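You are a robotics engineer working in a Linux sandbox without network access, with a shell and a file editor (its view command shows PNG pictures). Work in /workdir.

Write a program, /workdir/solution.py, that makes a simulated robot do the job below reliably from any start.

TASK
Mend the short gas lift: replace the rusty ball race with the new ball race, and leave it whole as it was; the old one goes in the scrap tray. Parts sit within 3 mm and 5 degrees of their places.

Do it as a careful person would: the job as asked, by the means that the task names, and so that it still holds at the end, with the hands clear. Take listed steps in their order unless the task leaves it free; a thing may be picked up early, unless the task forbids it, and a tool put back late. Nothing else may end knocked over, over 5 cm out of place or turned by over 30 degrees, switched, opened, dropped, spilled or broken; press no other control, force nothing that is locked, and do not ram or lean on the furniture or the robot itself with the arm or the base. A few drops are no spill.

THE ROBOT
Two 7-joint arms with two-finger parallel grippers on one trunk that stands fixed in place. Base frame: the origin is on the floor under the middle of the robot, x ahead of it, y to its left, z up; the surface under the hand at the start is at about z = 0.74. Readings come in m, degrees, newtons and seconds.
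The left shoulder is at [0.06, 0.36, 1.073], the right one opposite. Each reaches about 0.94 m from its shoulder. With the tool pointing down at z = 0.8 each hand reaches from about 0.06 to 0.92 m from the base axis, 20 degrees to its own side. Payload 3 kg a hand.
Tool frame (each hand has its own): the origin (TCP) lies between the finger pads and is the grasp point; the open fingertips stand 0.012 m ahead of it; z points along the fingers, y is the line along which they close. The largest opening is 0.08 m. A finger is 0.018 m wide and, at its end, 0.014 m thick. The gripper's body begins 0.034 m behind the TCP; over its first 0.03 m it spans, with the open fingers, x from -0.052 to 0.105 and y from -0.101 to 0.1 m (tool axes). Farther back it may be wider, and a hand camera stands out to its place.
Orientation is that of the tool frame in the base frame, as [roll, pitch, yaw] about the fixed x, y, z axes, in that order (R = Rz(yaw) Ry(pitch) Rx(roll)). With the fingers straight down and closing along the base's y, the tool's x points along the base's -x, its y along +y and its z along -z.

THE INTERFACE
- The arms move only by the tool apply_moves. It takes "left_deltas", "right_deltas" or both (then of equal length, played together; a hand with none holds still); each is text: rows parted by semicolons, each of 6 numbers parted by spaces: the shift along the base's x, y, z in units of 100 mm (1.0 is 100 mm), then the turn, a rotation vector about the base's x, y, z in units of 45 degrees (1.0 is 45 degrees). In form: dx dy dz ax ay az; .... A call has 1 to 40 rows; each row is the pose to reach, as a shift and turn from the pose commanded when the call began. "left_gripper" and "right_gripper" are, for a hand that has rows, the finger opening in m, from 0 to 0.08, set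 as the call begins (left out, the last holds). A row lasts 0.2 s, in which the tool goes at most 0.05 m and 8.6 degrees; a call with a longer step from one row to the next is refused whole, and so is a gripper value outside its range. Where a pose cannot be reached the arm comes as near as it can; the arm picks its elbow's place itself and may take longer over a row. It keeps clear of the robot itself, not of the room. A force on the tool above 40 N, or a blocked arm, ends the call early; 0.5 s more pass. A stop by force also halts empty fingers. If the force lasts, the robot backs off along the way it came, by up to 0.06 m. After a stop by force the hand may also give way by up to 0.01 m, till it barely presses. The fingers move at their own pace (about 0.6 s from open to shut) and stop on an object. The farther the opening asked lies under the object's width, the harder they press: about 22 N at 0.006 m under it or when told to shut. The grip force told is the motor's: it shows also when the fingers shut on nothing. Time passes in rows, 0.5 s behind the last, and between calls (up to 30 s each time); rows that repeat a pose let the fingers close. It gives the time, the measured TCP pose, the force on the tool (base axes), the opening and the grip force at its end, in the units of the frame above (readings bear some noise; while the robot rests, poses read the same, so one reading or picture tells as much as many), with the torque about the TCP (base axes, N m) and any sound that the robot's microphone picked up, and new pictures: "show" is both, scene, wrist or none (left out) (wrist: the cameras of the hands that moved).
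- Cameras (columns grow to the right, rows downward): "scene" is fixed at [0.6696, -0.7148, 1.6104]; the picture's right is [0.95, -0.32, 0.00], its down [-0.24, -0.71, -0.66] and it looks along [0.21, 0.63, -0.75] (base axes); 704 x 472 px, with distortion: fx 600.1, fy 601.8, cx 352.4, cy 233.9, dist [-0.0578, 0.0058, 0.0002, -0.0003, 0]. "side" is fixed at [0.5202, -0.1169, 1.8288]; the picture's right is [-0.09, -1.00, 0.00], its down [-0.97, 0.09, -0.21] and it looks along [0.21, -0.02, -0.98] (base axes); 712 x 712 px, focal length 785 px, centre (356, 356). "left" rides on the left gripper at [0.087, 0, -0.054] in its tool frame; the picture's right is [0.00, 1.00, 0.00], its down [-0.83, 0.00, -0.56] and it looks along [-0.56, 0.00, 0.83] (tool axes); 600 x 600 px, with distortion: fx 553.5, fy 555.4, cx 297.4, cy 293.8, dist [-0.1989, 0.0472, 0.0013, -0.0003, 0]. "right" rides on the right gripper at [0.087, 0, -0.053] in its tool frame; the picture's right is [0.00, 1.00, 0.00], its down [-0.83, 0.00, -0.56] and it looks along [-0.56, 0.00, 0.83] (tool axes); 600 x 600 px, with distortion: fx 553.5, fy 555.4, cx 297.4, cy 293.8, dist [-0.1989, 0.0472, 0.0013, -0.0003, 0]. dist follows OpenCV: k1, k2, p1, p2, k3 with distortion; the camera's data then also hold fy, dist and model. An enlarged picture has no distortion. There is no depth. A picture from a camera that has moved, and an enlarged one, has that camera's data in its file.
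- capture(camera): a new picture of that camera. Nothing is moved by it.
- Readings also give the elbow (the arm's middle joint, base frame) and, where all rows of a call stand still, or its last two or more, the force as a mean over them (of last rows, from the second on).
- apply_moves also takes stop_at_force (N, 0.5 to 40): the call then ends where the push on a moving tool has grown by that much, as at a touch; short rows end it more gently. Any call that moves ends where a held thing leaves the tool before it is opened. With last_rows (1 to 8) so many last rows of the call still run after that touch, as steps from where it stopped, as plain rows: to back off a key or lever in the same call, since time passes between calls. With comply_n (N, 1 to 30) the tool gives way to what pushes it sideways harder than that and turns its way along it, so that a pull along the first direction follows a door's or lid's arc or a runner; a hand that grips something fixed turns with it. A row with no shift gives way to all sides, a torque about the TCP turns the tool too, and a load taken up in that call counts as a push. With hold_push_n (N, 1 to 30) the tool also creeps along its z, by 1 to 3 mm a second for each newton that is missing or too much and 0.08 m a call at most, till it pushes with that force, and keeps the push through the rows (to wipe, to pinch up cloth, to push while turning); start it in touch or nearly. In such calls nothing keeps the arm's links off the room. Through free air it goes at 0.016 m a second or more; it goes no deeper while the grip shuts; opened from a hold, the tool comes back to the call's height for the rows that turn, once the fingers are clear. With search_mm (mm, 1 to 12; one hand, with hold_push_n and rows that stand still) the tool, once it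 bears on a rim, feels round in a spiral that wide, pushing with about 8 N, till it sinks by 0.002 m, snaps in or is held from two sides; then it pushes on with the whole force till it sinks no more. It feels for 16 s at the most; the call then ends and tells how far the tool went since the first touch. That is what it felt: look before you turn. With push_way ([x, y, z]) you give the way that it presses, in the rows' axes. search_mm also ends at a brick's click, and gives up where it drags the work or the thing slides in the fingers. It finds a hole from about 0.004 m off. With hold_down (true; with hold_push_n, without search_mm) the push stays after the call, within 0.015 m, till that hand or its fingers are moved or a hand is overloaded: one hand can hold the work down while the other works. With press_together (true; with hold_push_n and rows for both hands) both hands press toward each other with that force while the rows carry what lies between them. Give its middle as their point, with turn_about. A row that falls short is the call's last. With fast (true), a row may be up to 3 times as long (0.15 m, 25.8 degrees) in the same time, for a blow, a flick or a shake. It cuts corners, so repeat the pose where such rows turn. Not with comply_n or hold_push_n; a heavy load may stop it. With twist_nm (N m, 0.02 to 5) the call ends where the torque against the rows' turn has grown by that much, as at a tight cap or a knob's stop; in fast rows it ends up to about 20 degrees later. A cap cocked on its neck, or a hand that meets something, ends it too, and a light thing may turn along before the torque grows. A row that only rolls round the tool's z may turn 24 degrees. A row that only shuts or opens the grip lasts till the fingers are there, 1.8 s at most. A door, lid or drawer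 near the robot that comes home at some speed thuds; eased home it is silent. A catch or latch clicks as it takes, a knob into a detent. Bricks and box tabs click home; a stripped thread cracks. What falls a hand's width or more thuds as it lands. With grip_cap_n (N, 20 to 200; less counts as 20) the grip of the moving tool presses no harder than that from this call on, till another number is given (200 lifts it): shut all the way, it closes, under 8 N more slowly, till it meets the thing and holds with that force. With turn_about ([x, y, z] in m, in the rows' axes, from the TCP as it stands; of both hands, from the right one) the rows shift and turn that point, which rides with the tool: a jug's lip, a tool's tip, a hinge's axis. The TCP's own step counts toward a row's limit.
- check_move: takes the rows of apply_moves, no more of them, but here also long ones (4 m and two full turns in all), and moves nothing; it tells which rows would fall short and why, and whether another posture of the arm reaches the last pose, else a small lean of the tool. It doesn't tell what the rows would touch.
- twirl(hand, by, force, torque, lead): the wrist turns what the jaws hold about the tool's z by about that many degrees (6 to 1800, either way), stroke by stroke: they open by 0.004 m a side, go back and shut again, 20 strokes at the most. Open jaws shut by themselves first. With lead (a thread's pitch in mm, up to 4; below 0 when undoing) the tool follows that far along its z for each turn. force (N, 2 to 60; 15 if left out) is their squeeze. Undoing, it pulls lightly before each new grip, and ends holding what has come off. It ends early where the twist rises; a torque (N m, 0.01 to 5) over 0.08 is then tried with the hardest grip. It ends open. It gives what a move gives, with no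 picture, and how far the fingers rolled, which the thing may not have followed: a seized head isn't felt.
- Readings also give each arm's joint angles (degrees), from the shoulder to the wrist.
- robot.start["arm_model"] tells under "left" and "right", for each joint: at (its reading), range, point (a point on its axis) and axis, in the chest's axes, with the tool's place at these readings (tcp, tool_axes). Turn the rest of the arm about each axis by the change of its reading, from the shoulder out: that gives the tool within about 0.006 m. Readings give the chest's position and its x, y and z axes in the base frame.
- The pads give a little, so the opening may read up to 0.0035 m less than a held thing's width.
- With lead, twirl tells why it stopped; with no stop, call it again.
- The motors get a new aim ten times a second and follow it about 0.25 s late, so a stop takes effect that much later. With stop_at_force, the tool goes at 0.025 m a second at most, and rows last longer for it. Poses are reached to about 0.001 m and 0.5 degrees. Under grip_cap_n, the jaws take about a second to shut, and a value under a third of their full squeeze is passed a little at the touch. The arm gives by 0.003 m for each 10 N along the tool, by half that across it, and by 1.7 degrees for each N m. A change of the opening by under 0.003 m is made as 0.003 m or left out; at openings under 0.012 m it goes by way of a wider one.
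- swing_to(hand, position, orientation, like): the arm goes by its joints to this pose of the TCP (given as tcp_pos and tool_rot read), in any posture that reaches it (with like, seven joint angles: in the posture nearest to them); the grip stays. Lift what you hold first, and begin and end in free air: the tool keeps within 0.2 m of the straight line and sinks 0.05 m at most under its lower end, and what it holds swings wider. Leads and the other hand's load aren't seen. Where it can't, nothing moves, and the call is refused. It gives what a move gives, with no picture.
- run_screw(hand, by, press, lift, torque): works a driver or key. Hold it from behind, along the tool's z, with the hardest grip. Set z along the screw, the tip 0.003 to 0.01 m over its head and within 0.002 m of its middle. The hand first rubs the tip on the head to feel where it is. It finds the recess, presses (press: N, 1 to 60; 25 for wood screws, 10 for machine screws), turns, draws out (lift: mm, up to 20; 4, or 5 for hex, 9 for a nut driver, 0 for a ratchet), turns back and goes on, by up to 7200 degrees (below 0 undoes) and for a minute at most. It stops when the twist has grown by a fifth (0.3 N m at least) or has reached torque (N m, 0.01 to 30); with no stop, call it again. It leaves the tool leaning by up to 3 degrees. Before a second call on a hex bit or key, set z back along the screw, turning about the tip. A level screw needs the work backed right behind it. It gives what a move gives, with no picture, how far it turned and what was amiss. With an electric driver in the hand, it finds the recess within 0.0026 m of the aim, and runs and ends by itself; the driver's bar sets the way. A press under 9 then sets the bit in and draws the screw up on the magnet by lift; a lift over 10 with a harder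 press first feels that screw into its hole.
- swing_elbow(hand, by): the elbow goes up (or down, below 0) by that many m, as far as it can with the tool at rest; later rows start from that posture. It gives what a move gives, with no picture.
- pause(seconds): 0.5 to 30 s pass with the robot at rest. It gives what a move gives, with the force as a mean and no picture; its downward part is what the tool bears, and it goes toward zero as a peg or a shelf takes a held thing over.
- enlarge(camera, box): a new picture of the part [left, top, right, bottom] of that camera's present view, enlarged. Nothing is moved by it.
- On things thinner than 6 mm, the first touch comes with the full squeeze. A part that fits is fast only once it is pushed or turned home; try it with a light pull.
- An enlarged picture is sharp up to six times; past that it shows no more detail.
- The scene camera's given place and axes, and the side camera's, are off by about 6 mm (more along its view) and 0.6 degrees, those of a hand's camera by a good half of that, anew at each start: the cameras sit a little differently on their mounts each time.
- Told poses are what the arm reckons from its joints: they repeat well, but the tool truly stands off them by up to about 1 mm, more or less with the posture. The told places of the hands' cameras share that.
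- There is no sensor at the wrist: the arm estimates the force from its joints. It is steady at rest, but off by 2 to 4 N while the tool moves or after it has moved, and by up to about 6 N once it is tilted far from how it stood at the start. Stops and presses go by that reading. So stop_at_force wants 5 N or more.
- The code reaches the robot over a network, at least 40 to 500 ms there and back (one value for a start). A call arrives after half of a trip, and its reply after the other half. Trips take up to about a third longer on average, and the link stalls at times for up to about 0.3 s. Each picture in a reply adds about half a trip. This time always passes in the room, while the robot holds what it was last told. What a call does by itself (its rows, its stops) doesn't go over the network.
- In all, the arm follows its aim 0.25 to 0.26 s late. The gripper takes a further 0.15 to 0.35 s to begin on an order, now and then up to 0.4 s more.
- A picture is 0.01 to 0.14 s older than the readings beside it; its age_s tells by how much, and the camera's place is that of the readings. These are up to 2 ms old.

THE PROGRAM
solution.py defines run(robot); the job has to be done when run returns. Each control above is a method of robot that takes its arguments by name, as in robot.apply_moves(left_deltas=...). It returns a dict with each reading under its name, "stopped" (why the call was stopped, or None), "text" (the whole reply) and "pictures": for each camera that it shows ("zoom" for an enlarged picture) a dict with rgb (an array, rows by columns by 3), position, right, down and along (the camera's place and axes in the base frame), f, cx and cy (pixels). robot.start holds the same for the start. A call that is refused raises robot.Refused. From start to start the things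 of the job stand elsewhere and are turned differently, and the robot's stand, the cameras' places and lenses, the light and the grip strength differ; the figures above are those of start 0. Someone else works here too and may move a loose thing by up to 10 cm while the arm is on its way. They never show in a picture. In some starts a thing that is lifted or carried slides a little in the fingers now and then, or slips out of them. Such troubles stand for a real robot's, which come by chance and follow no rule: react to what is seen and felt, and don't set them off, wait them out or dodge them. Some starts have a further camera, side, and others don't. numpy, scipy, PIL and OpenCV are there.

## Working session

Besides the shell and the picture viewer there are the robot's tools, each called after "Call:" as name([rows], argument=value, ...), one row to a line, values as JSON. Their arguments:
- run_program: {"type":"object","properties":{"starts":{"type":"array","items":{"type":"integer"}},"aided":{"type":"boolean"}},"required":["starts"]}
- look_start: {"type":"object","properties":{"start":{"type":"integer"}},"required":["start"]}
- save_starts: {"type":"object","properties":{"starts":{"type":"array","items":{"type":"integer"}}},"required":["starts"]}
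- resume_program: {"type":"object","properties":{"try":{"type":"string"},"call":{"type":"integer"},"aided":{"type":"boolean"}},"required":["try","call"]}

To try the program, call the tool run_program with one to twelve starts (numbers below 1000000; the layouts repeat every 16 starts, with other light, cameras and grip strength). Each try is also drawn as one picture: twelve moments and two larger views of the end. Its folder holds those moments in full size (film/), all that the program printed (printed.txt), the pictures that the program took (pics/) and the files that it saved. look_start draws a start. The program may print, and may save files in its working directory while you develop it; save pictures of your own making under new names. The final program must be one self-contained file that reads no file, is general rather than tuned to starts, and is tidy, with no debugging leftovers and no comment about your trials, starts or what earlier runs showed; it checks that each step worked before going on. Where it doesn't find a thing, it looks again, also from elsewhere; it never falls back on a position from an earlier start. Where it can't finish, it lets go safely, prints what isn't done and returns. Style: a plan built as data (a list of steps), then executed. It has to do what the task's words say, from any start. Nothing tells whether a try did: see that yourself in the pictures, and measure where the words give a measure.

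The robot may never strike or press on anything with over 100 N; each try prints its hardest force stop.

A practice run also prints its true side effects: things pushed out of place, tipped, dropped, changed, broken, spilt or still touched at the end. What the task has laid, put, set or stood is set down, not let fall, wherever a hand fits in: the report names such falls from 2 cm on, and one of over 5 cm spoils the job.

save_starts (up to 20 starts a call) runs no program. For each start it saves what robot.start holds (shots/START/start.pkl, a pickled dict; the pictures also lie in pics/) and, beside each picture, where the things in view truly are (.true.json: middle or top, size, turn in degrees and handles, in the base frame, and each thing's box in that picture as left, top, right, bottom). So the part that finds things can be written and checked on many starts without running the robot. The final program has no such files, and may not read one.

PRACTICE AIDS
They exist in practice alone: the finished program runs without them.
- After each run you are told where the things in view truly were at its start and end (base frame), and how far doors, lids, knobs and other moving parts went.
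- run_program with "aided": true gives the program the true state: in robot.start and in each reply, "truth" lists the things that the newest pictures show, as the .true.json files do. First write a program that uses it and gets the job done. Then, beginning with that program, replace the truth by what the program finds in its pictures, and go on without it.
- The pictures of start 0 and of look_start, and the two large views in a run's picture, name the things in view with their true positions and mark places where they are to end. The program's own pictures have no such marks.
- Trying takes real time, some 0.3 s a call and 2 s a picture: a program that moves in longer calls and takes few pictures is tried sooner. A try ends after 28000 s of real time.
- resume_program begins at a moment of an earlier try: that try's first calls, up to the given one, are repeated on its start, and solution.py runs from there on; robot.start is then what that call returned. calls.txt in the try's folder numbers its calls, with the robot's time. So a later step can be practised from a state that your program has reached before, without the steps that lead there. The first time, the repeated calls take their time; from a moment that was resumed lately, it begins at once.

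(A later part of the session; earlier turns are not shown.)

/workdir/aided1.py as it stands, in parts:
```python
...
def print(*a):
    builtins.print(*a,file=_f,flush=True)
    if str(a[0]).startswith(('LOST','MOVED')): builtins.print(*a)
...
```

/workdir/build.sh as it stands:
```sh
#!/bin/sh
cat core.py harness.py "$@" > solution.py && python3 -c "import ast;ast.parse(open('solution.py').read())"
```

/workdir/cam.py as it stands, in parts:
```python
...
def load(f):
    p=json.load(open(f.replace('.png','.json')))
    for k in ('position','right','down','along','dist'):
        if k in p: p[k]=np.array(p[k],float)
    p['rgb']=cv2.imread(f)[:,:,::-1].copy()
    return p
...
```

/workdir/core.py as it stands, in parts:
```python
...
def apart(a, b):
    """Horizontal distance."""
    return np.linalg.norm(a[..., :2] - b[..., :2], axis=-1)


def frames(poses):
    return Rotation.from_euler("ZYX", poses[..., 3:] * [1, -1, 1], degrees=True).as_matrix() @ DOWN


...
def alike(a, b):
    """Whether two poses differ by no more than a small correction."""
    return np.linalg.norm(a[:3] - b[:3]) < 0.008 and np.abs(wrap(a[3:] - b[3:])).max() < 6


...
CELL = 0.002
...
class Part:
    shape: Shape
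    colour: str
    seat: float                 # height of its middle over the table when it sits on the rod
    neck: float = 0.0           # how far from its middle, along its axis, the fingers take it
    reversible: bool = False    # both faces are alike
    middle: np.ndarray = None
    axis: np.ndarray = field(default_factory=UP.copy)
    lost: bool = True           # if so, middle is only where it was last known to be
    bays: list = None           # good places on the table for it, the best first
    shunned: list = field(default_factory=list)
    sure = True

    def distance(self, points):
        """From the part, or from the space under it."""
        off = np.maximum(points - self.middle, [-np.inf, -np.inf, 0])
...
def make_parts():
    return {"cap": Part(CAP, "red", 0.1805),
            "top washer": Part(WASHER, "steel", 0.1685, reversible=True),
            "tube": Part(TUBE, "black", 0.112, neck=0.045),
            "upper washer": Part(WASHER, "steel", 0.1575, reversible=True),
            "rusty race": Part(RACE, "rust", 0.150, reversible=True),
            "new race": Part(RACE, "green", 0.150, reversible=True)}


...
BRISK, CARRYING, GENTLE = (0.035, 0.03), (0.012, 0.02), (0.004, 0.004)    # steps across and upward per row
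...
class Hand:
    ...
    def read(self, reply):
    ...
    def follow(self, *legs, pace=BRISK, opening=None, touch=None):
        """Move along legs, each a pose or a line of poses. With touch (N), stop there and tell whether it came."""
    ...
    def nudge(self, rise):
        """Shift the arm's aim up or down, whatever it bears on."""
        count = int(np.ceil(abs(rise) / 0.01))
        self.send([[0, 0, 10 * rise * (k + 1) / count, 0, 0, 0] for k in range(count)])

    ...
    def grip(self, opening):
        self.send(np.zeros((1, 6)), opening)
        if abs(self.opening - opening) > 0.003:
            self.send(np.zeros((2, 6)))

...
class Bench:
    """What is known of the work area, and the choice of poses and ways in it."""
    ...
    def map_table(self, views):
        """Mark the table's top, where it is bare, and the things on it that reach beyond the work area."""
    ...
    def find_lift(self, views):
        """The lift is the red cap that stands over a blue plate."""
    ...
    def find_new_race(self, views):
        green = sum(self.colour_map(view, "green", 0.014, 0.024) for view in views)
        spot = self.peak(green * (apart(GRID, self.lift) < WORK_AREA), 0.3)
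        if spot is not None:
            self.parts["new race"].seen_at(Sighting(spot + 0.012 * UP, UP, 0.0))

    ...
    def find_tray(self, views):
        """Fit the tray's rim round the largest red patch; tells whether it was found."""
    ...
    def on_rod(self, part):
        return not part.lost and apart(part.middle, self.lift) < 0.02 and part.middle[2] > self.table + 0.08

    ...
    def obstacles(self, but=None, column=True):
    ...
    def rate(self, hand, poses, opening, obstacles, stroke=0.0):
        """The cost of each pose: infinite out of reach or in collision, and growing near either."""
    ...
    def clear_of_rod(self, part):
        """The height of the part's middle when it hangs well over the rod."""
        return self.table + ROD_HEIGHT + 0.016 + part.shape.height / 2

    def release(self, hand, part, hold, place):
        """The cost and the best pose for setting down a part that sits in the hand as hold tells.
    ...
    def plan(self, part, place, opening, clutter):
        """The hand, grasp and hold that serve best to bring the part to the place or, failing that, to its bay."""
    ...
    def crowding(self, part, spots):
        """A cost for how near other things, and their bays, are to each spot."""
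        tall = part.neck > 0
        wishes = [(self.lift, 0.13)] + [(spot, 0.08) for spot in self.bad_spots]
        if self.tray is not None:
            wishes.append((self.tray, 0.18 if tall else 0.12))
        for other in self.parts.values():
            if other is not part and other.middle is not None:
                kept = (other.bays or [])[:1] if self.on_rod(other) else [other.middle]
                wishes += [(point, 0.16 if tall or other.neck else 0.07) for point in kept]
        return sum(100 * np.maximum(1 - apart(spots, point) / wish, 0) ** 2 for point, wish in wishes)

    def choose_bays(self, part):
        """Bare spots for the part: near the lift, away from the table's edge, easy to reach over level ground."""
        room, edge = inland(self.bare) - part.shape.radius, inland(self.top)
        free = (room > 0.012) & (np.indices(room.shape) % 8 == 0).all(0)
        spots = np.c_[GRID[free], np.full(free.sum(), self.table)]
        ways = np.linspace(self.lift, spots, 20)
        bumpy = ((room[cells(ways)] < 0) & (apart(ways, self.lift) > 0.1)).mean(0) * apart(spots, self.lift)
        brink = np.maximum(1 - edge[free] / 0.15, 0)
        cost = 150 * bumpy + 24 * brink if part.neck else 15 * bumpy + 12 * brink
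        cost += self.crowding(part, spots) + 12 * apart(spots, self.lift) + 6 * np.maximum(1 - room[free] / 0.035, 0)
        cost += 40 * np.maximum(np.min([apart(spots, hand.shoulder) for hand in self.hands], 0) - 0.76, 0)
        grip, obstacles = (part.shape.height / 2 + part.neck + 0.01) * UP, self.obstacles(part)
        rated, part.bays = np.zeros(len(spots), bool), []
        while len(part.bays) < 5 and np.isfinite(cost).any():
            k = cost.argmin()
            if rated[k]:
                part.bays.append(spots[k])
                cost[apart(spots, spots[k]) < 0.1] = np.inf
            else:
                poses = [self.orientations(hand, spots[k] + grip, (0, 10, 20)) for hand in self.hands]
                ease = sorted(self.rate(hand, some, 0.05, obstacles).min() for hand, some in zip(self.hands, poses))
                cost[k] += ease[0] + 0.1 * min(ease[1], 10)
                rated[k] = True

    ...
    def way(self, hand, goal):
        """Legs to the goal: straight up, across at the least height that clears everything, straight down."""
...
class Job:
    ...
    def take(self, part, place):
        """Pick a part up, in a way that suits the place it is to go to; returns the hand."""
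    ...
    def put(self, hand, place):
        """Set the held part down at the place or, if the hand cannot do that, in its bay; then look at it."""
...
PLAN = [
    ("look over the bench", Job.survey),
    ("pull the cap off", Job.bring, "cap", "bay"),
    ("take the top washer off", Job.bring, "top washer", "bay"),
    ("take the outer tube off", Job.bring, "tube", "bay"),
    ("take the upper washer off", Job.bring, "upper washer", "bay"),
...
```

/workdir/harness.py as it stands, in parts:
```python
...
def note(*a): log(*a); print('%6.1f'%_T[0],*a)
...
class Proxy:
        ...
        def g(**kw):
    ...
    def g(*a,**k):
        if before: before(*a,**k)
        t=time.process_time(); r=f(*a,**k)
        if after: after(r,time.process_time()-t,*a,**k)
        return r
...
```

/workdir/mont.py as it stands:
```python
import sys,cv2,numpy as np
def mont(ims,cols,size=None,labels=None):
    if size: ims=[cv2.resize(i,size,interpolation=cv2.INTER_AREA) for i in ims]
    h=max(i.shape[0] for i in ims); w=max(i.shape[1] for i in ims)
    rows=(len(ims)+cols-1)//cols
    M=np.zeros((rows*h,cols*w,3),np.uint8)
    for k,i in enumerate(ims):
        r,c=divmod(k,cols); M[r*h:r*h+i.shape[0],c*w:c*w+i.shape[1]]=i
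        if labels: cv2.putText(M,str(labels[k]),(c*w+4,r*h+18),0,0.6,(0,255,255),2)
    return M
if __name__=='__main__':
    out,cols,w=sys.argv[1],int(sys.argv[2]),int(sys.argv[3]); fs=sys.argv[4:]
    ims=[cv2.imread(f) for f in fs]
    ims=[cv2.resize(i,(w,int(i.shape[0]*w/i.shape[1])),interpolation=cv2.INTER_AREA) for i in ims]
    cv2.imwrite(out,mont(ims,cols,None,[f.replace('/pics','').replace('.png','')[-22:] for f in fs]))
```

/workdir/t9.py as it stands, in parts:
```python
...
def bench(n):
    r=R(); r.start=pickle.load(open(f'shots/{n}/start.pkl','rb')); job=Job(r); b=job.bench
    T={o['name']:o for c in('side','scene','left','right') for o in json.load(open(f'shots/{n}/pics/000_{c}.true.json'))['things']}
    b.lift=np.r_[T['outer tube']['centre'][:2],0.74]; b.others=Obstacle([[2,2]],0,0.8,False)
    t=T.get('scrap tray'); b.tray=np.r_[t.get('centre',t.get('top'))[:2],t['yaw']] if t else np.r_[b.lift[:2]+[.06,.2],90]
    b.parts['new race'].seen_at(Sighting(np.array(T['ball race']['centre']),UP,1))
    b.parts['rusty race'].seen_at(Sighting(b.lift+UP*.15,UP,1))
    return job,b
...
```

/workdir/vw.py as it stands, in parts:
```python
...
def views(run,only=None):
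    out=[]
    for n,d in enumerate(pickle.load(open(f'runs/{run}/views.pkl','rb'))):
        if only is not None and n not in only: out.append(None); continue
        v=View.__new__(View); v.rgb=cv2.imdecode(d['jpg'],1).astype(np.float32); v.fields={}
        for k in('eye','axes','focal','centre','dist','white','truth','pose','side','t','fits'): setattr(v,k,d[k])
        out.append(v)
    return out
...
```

```bash
cd /workdir && cp core.py core_v5.py && cat > t21.py <<'EOF'
# offline: draw bays and ways for all 16 layouts
from vw import *
import glob,sys
class R: pass
runs={}
for run in sorted(glob.glob('runs/01[56]_*')): runs[int(run.split('start')[1])%16]=run
def setup(n):
    V=[v for v in views(runs[n][5:],range(12)) if v and v.dist.any()][:8]
    r=R(); r.start=pickle.load(open(f'shots/{n}/start.pkl','rb')); job=Job(r); b=job.bench
    b.find_lift(V); b.map_table(V); b.find_tray(V); b.find_new_race(V); b.choose_bays(b.parts['tube'])
    return job,b
if __name__=='__main__':
  ims=[]
  for n in sorted(runs):
    job,b=setup(n); out=[]; bays=[]
    im=np.dstack([b.bare*80+b.top*40]*3).astype(np.uint8); px=lambda q:(int((q[1]+.9)/CELL),int((q[0]-.4)/CELL))
    for _,f,*a in PLAN:
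        if f is not Job.bring: continue
        p=b.parts[a[0]]; op=2*p.shape.radius+0.018
        b.choose_bays(p); h,g,hold=b.plan(p,a[1],op,[]); on=b.on_rod(p)
        c0=b.rate(h,g[None],op,b.obstacles(p,not on),b.clear_of_rod(p)-p.middle[2] if on else .04)[0]
        c,q=b.release(h,p,hold,a[1]); h.pose=q
        p.middle=q[:3]+frames(q)@hold.middle
        if a[1]=='bay':
            col={'cap':(0,0,255),'top washer':(255,255,255),'tube':(0,255,255),'upper washer':(255,200,0)}[a[0]]
            cv2.circle(im,px(p.middle),int(p.shape.radius/CELL),col,-1); cv2.line(im,px(p.middle),px(b.lift),col,1); bays.append(str(((p.middle-b.lift)[:2]*100).round().astype(int)))
        out.append('%s%d/%d>%d/%d:%.0f'%(h.side[0],g[3],g[4],q[3],q[4],c+c0))
    print(n,b.lift[:2].round(2),*bays,'|',' '.join(out),flush=True)
    c=px(b.lift)[0]; ims.append(im[70:290,c-190:c+170])
  cv2.imwrite('v/a.png',mont(ims,4,None,[str(n) for n in sorted(runs)]))
EOF
python3 - <<'EOF'
s=open('core.py').read()
def rep(a,b,n=1):
    global s
    assert s.count(a)==n,(s.count(a),a)
    s=s.replace(a,b)
rep('''        brink = np.maximum(1 - edge[free] / 0.15, 0)
        cost = 150 * bumpy + 24 * brink if part.neck else 15 * bumpy + 12 * brink
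''','''        cost = 150 * bumpy + 24 * np.maximum(1 - edge[free] / 0.15, 0)
''')
rep('''                wishes += [(point, 0.16 if tall or other.neck else 0.07) for point in kept]
''','''                in_the_way = (tall and other.inner) or (other.neck and part.inner)
                wishes += [(point, 0.16 if in_the_way else 0.09 if tall or other.neck else 0.07) for point in kept]
''')
rep('''    reversible: bool = False    # both faces are alike
''','''    reversible: bool = False    # both faces are alike
    inner: bool = False         # it is handled while the tube stands on the table
''')
rep('''0.1575, reversible=True)''','''0.1575, reversible=True, inner=True)''')
rep('''0.150, reversible=True)''','''0.150, reversible=True, inner=True)''',2)
open('core.py','w').write(s)
EOF
python3 t21.py
```

```text
0 [ 0.67 -0.12] [-3 12] [9 9] [13 -2] [ -4 -12] | r0/0>60/0:3 l-45/10>0/10:4 r60/0>15/0:0 r15/0>14/0:-1 l0/5>0/5:1 r0/15>15/15:6 r14/0>15/0:0 r15/0>15/0:-1 l0/10>0/10:4 r60/0>15/0:-0
1 [0.66 0.03] [10 18] [ 1 11] [ 2 19] [ -4 -13] | l0/0>0/0:-1 l0/0>-45/0:0 l-45/0>-45/0:-1 l-45/0>-45/0:-1 l-30/-15>60/-15:8 r0/0>0/0:1 r0/0>0/0:-0 l-15/0>-30/0:0 l-45/0>-30/0:-0 l-30/0>-30/0:-1
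2 [ 0.66 -0.02] [14 11] [-2 11] [12 -3] [17 18] | l0/5>-30/5:3 l-30/0>-29/0:2 r0/5>29/5:2 l-30/5>-29/5:3 l-30/0>-29/0:-1 r14/15>30/15:7 l-29/5>-30/5:3 r29/10>30/10:1 l-29/0>-30/0:-1 l-30/5>-30/5:2
3 [0.66 0.08] [10 14] [14 21] [ 2 19] [ -4 -13] | l0/0>0/0:-1 l0/0>0/0:-1 l0/0>0/0:-1 l0/0>0/0:-0 l-30/-20>75/-20:9 r14/20>30/20:6 r30/0>30/0:0 l-15/0>-30/0:0 l-29/0>-30/0:-1 l-29/0>-30/0:-1
4 [ 0.66 -0.02] [15 11] [17 18] [12  3] [-2 11] | l-29/10>-29/10:4 l-29/10>-30/10:2 l-29/10>-30/10:2 r0/0>45/0:0 l-29/0>-14/0:0 r44/0>45/0:-1 r45/0>45/0:-1 l-15/5>-14/5:2 l-15/10>-14/10:2 l-29/10>-14/10:4
5 [0.67 0.08] [15 13] [18 19] [12  3] [-3 13] | l0/0>0/0:1 l0/5>0/5:2 l0/0>-14/0:0 l-14/0>-14/0:-1 l-14/0>-15/0:-1 r15/10>30/10:3 l-14/0>-14/0:-1 l-14/0>-14/0:-1 l-14/5>-14/5:2 l-15/0>-14/0:0
6 [ 0.67 -0.03] [-1 12] [12 10] [13  1] [ -4 -12] | r0/0>45/0:3 l-30/10>-60/10:3 r45/0>30/9:4 r30/0>14/0:3 l-30/0>-15/0:0 r14/0>15/0:-1 r14/0>15/0:-1 r30/10>30/10:4 l-60/10>-30/10:3 l-30/5>-30/5:0
7 [ 0.67 -0.07] [-3 12] [9 8] [13  0] [ -4 -14] | l0/0>-30/0:3 l-29/10>0/10:3 r0/5>30/5:2 r30/0>30/0:2 l-29/0>-14/0:0 r30/0>30/0:-1 r30/0>30/0:-1 r30/5>30/5:1 l0/10>-29/10:3 r59/0>30/0:-0
8 [0.72 0.07] [ 4 10] [-3 13] [ -6 -14] [-4 26] | l0/0>30/0:1 l-30/0>-15/0:0 l-15/0>-15/0:2 l-15/0>-15/0:2 l-15/0>-14/0:-1 r15/15>30/15:6 l-15/0>-15/0:-1 l-15/0>-15/0:-1 l-15/0>-15/0:-1 l30/0>-15/0:0
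9 [0.66 0.02] [17 15] [-2 12] [14  4] [ -2 -27] | l0/5>0/5:3 l0/0>-29/0:0 l-29/5>-29/5:1 r0/0>0/0:-1 l-29/0>-30/0:-1 r15/20>30/20:7 r15/0>30/0:0 l-29/5>-29/5:1 l-29/0>-29/0:-1 l-29/5>-29/5:2
10 [ 0.67 -0.12] [-3 12] [9 9] [13 -1] [ -4 -12] | r0/0>60/0:3 l-44/10>0/10:4 r59/0>60/0:1 r59/0>15/0:3 l0/5>0/5:1 r15/0>14/0:-1 r15/0>14/0:-1 r15/0>14/0:-0 l0/10>0/10:4 r60/0>14/0:-0
11 [ 0.66 -0.07] [-2 12] [9 8] [12 -3] [ -4 -12] | l0/0>-30/0:3 l-30/10>0/10:4 r0/0>15/0:0 r15/0>15/0:2 l-30/0>-15/0:0 r15/0>15/0:-1 r15/0>15/0:-1 r15/0>15/0:-1 l0/10>-30/10:4 r60/0>15/0:-0
12 [ 0.66 -0.03] [-1 12] [14 10] [12 -3] [17 18] | r0/0>45/0:3 l-30/10>-60/10:5 r45/5>45/5:1 l-60/10>-15/10:3 l-30/0>-15/0:0 r14/10>45/10:5 l-15/5>-15/5:3 r45/5>45/5:1 l-60/10>-15/10:4 r45/0>45/0:-1
13 [0.67 0.03] [15 13] [ -3 -27] [ -6 -13] [18 19] | l0/5>0/5:1 r0/0>0/0:2 r0/0>0/0:3 l0/10>0/10:3 l-29/0>-15/0:0 r30/0>0/0:-0 l-15/5>-14/5:3 l-14/0>-14/0:-1 r0/0>0/0:-1 l-15/5>-14/5:1
14 [ 0.66 -0.02] [12 10] [-2 11] [12 -3] [ 4 10] | l-30/10>-60/10:5 r0/0>60/0:3 r60/5>29/5:2 l-30/0>-74/0:4 l-75/0>-15/0:0 r30/0>30/0:-1 l-74/0>-15/0:0 r29/5>30/5:0 r60/0>30/0:-0 l-60/10>-30/10:5
15 [ 0.66 -0.02] [12 10] [-2 11] [12 -3] [ -4 -13] | l-30/10>-90/10:5 r0/0>60/0:3 r59/5>30/5:2 r29/0>30/0:2 l-30/0>-14/0:0 r14/15>29/15:5 l-44/0>-15/0:-0 r30/10>29/10:1 l-29/0>-15/0:-0 l-90/10>-30/10:5
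```

View /workdir/v/a.png

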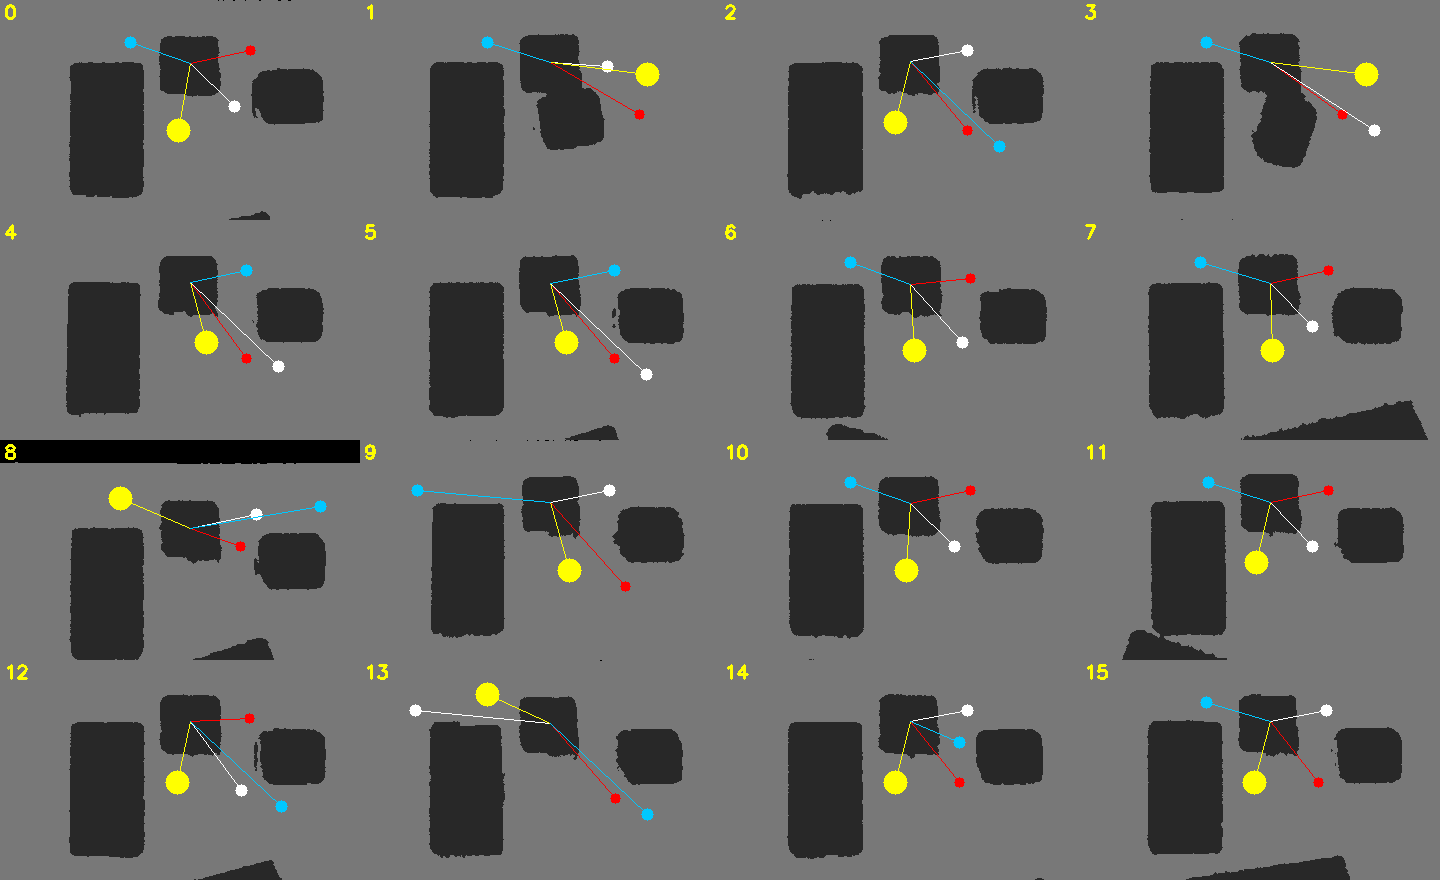

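```bash
cd /workdir && cat > fuzz2.py <<'EOF'

# ================= dev only: drop experiment along several ways =================
import os
_n=int(os.getcwd().split('start')[-1]); _rng=np.random.default_rng(_n)
_BAYS=[(.023,-.29),(-.02,.12),(.13,.11),(-.04,-.13),(.11,-.06)]
_state={'armed':False,'bay':None}
_cb=Bench.choose_bays
def _choose(b,p):
    _cb(b,p)
    if p is b.parts['cap'] and _state['bay'] is not None: p.bays=[b.lift+[*_state['bay'],0]]*1+p.bays[:0]+([] if _state['armed'] or not b.bad_spots else p.bays)
Bench.choose_bays=_choose
_travel=Job.travel
def _drop_travel(j,hand,goal,opening=None):
    b=j.bench
    if not (hand.load and _state['armed']) or alike(hand.pose,goal): return _travel(j,hand,goal,opening)
    _state['armed']=False; part=hand.load
    for other in j.hands:
        if other is not hand and not alike(other.pose,other.rest): other.follow(*b.way(other,other.rest))
    a,line,g=b.way(hand,goal); pts=np.vstack([hand.pose,a,line,g]); st=np.abs(np.diff(pts,axis=0))
    clock=np.r_[0,np.cumsum(np.max([np.hypot(st[:,0],st[:,1])/CARRYING[0],st[:,2]/CARRYING[1],st[:,3:].sum(1)/7],0)+1e-9)]
    T=np.linspace(0,clock[-1],400); P=np.transpose([np.interp(T,clock,c) for c in pts.T])
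    ok=np.flatnonzero((P[:,2]>b.table+0.08)&(apart(P,b.lift)>0.012)); k=_rng.choice(ok); expo=len(ok)/400*clock[-1]*0.2
    wob=np.r_[0,0,0,0,_rng.normal()*2.5,_rng.normal()*2.5]
    hand.follow(np.vstack([P[:k:10],P[k]+wob]),pace=CARRYING)
    hand.load=None; nxt=P[min(k+int(400/clock[-1]*2),399)]+wob
    note('DROP',_state['bay'],_state['dir'],'expo %.1f'%expo,(P[k,:3]-b.lift).round(3),'lift',b.lift[:2].round(3))
    hand.follow(nxt,pace=CARRYING,opening=2*part.shape.radius+0.012); hand.nudge(0.04); hand.load=part; hand.grip(0)
Job.travel=_drop_travel
def _arm(j,bay,d): _state.update(armed=True,bay=bay,dir=d)
def _calm(j):
    _state['armed']=False; p=j.bench.parts['cap']; spot=j.bench.lift+[*_state['bay'],0]
    if not j.bench.on_rod(p) and apart(p.middle,spot)>0.02 and _state['dir']=='out':
        j.bench.choose_bays(p); h=j.take(p,'bay'); j.put(h,'bay')
PLAN=PLAN[:1]
for _k in range(7):
    _b=_BAYS[(_n+_k)%5]
    PLAN+=[('a',_arm,_b,'out'),('out',Job.bring,'cap','bay'),('c',_calm),('a',_arm,_b,'in'),('in',Job.bring,'cap','rod')]
EOF
./build.sh fuzz2.py
```

```text
(no output)
```

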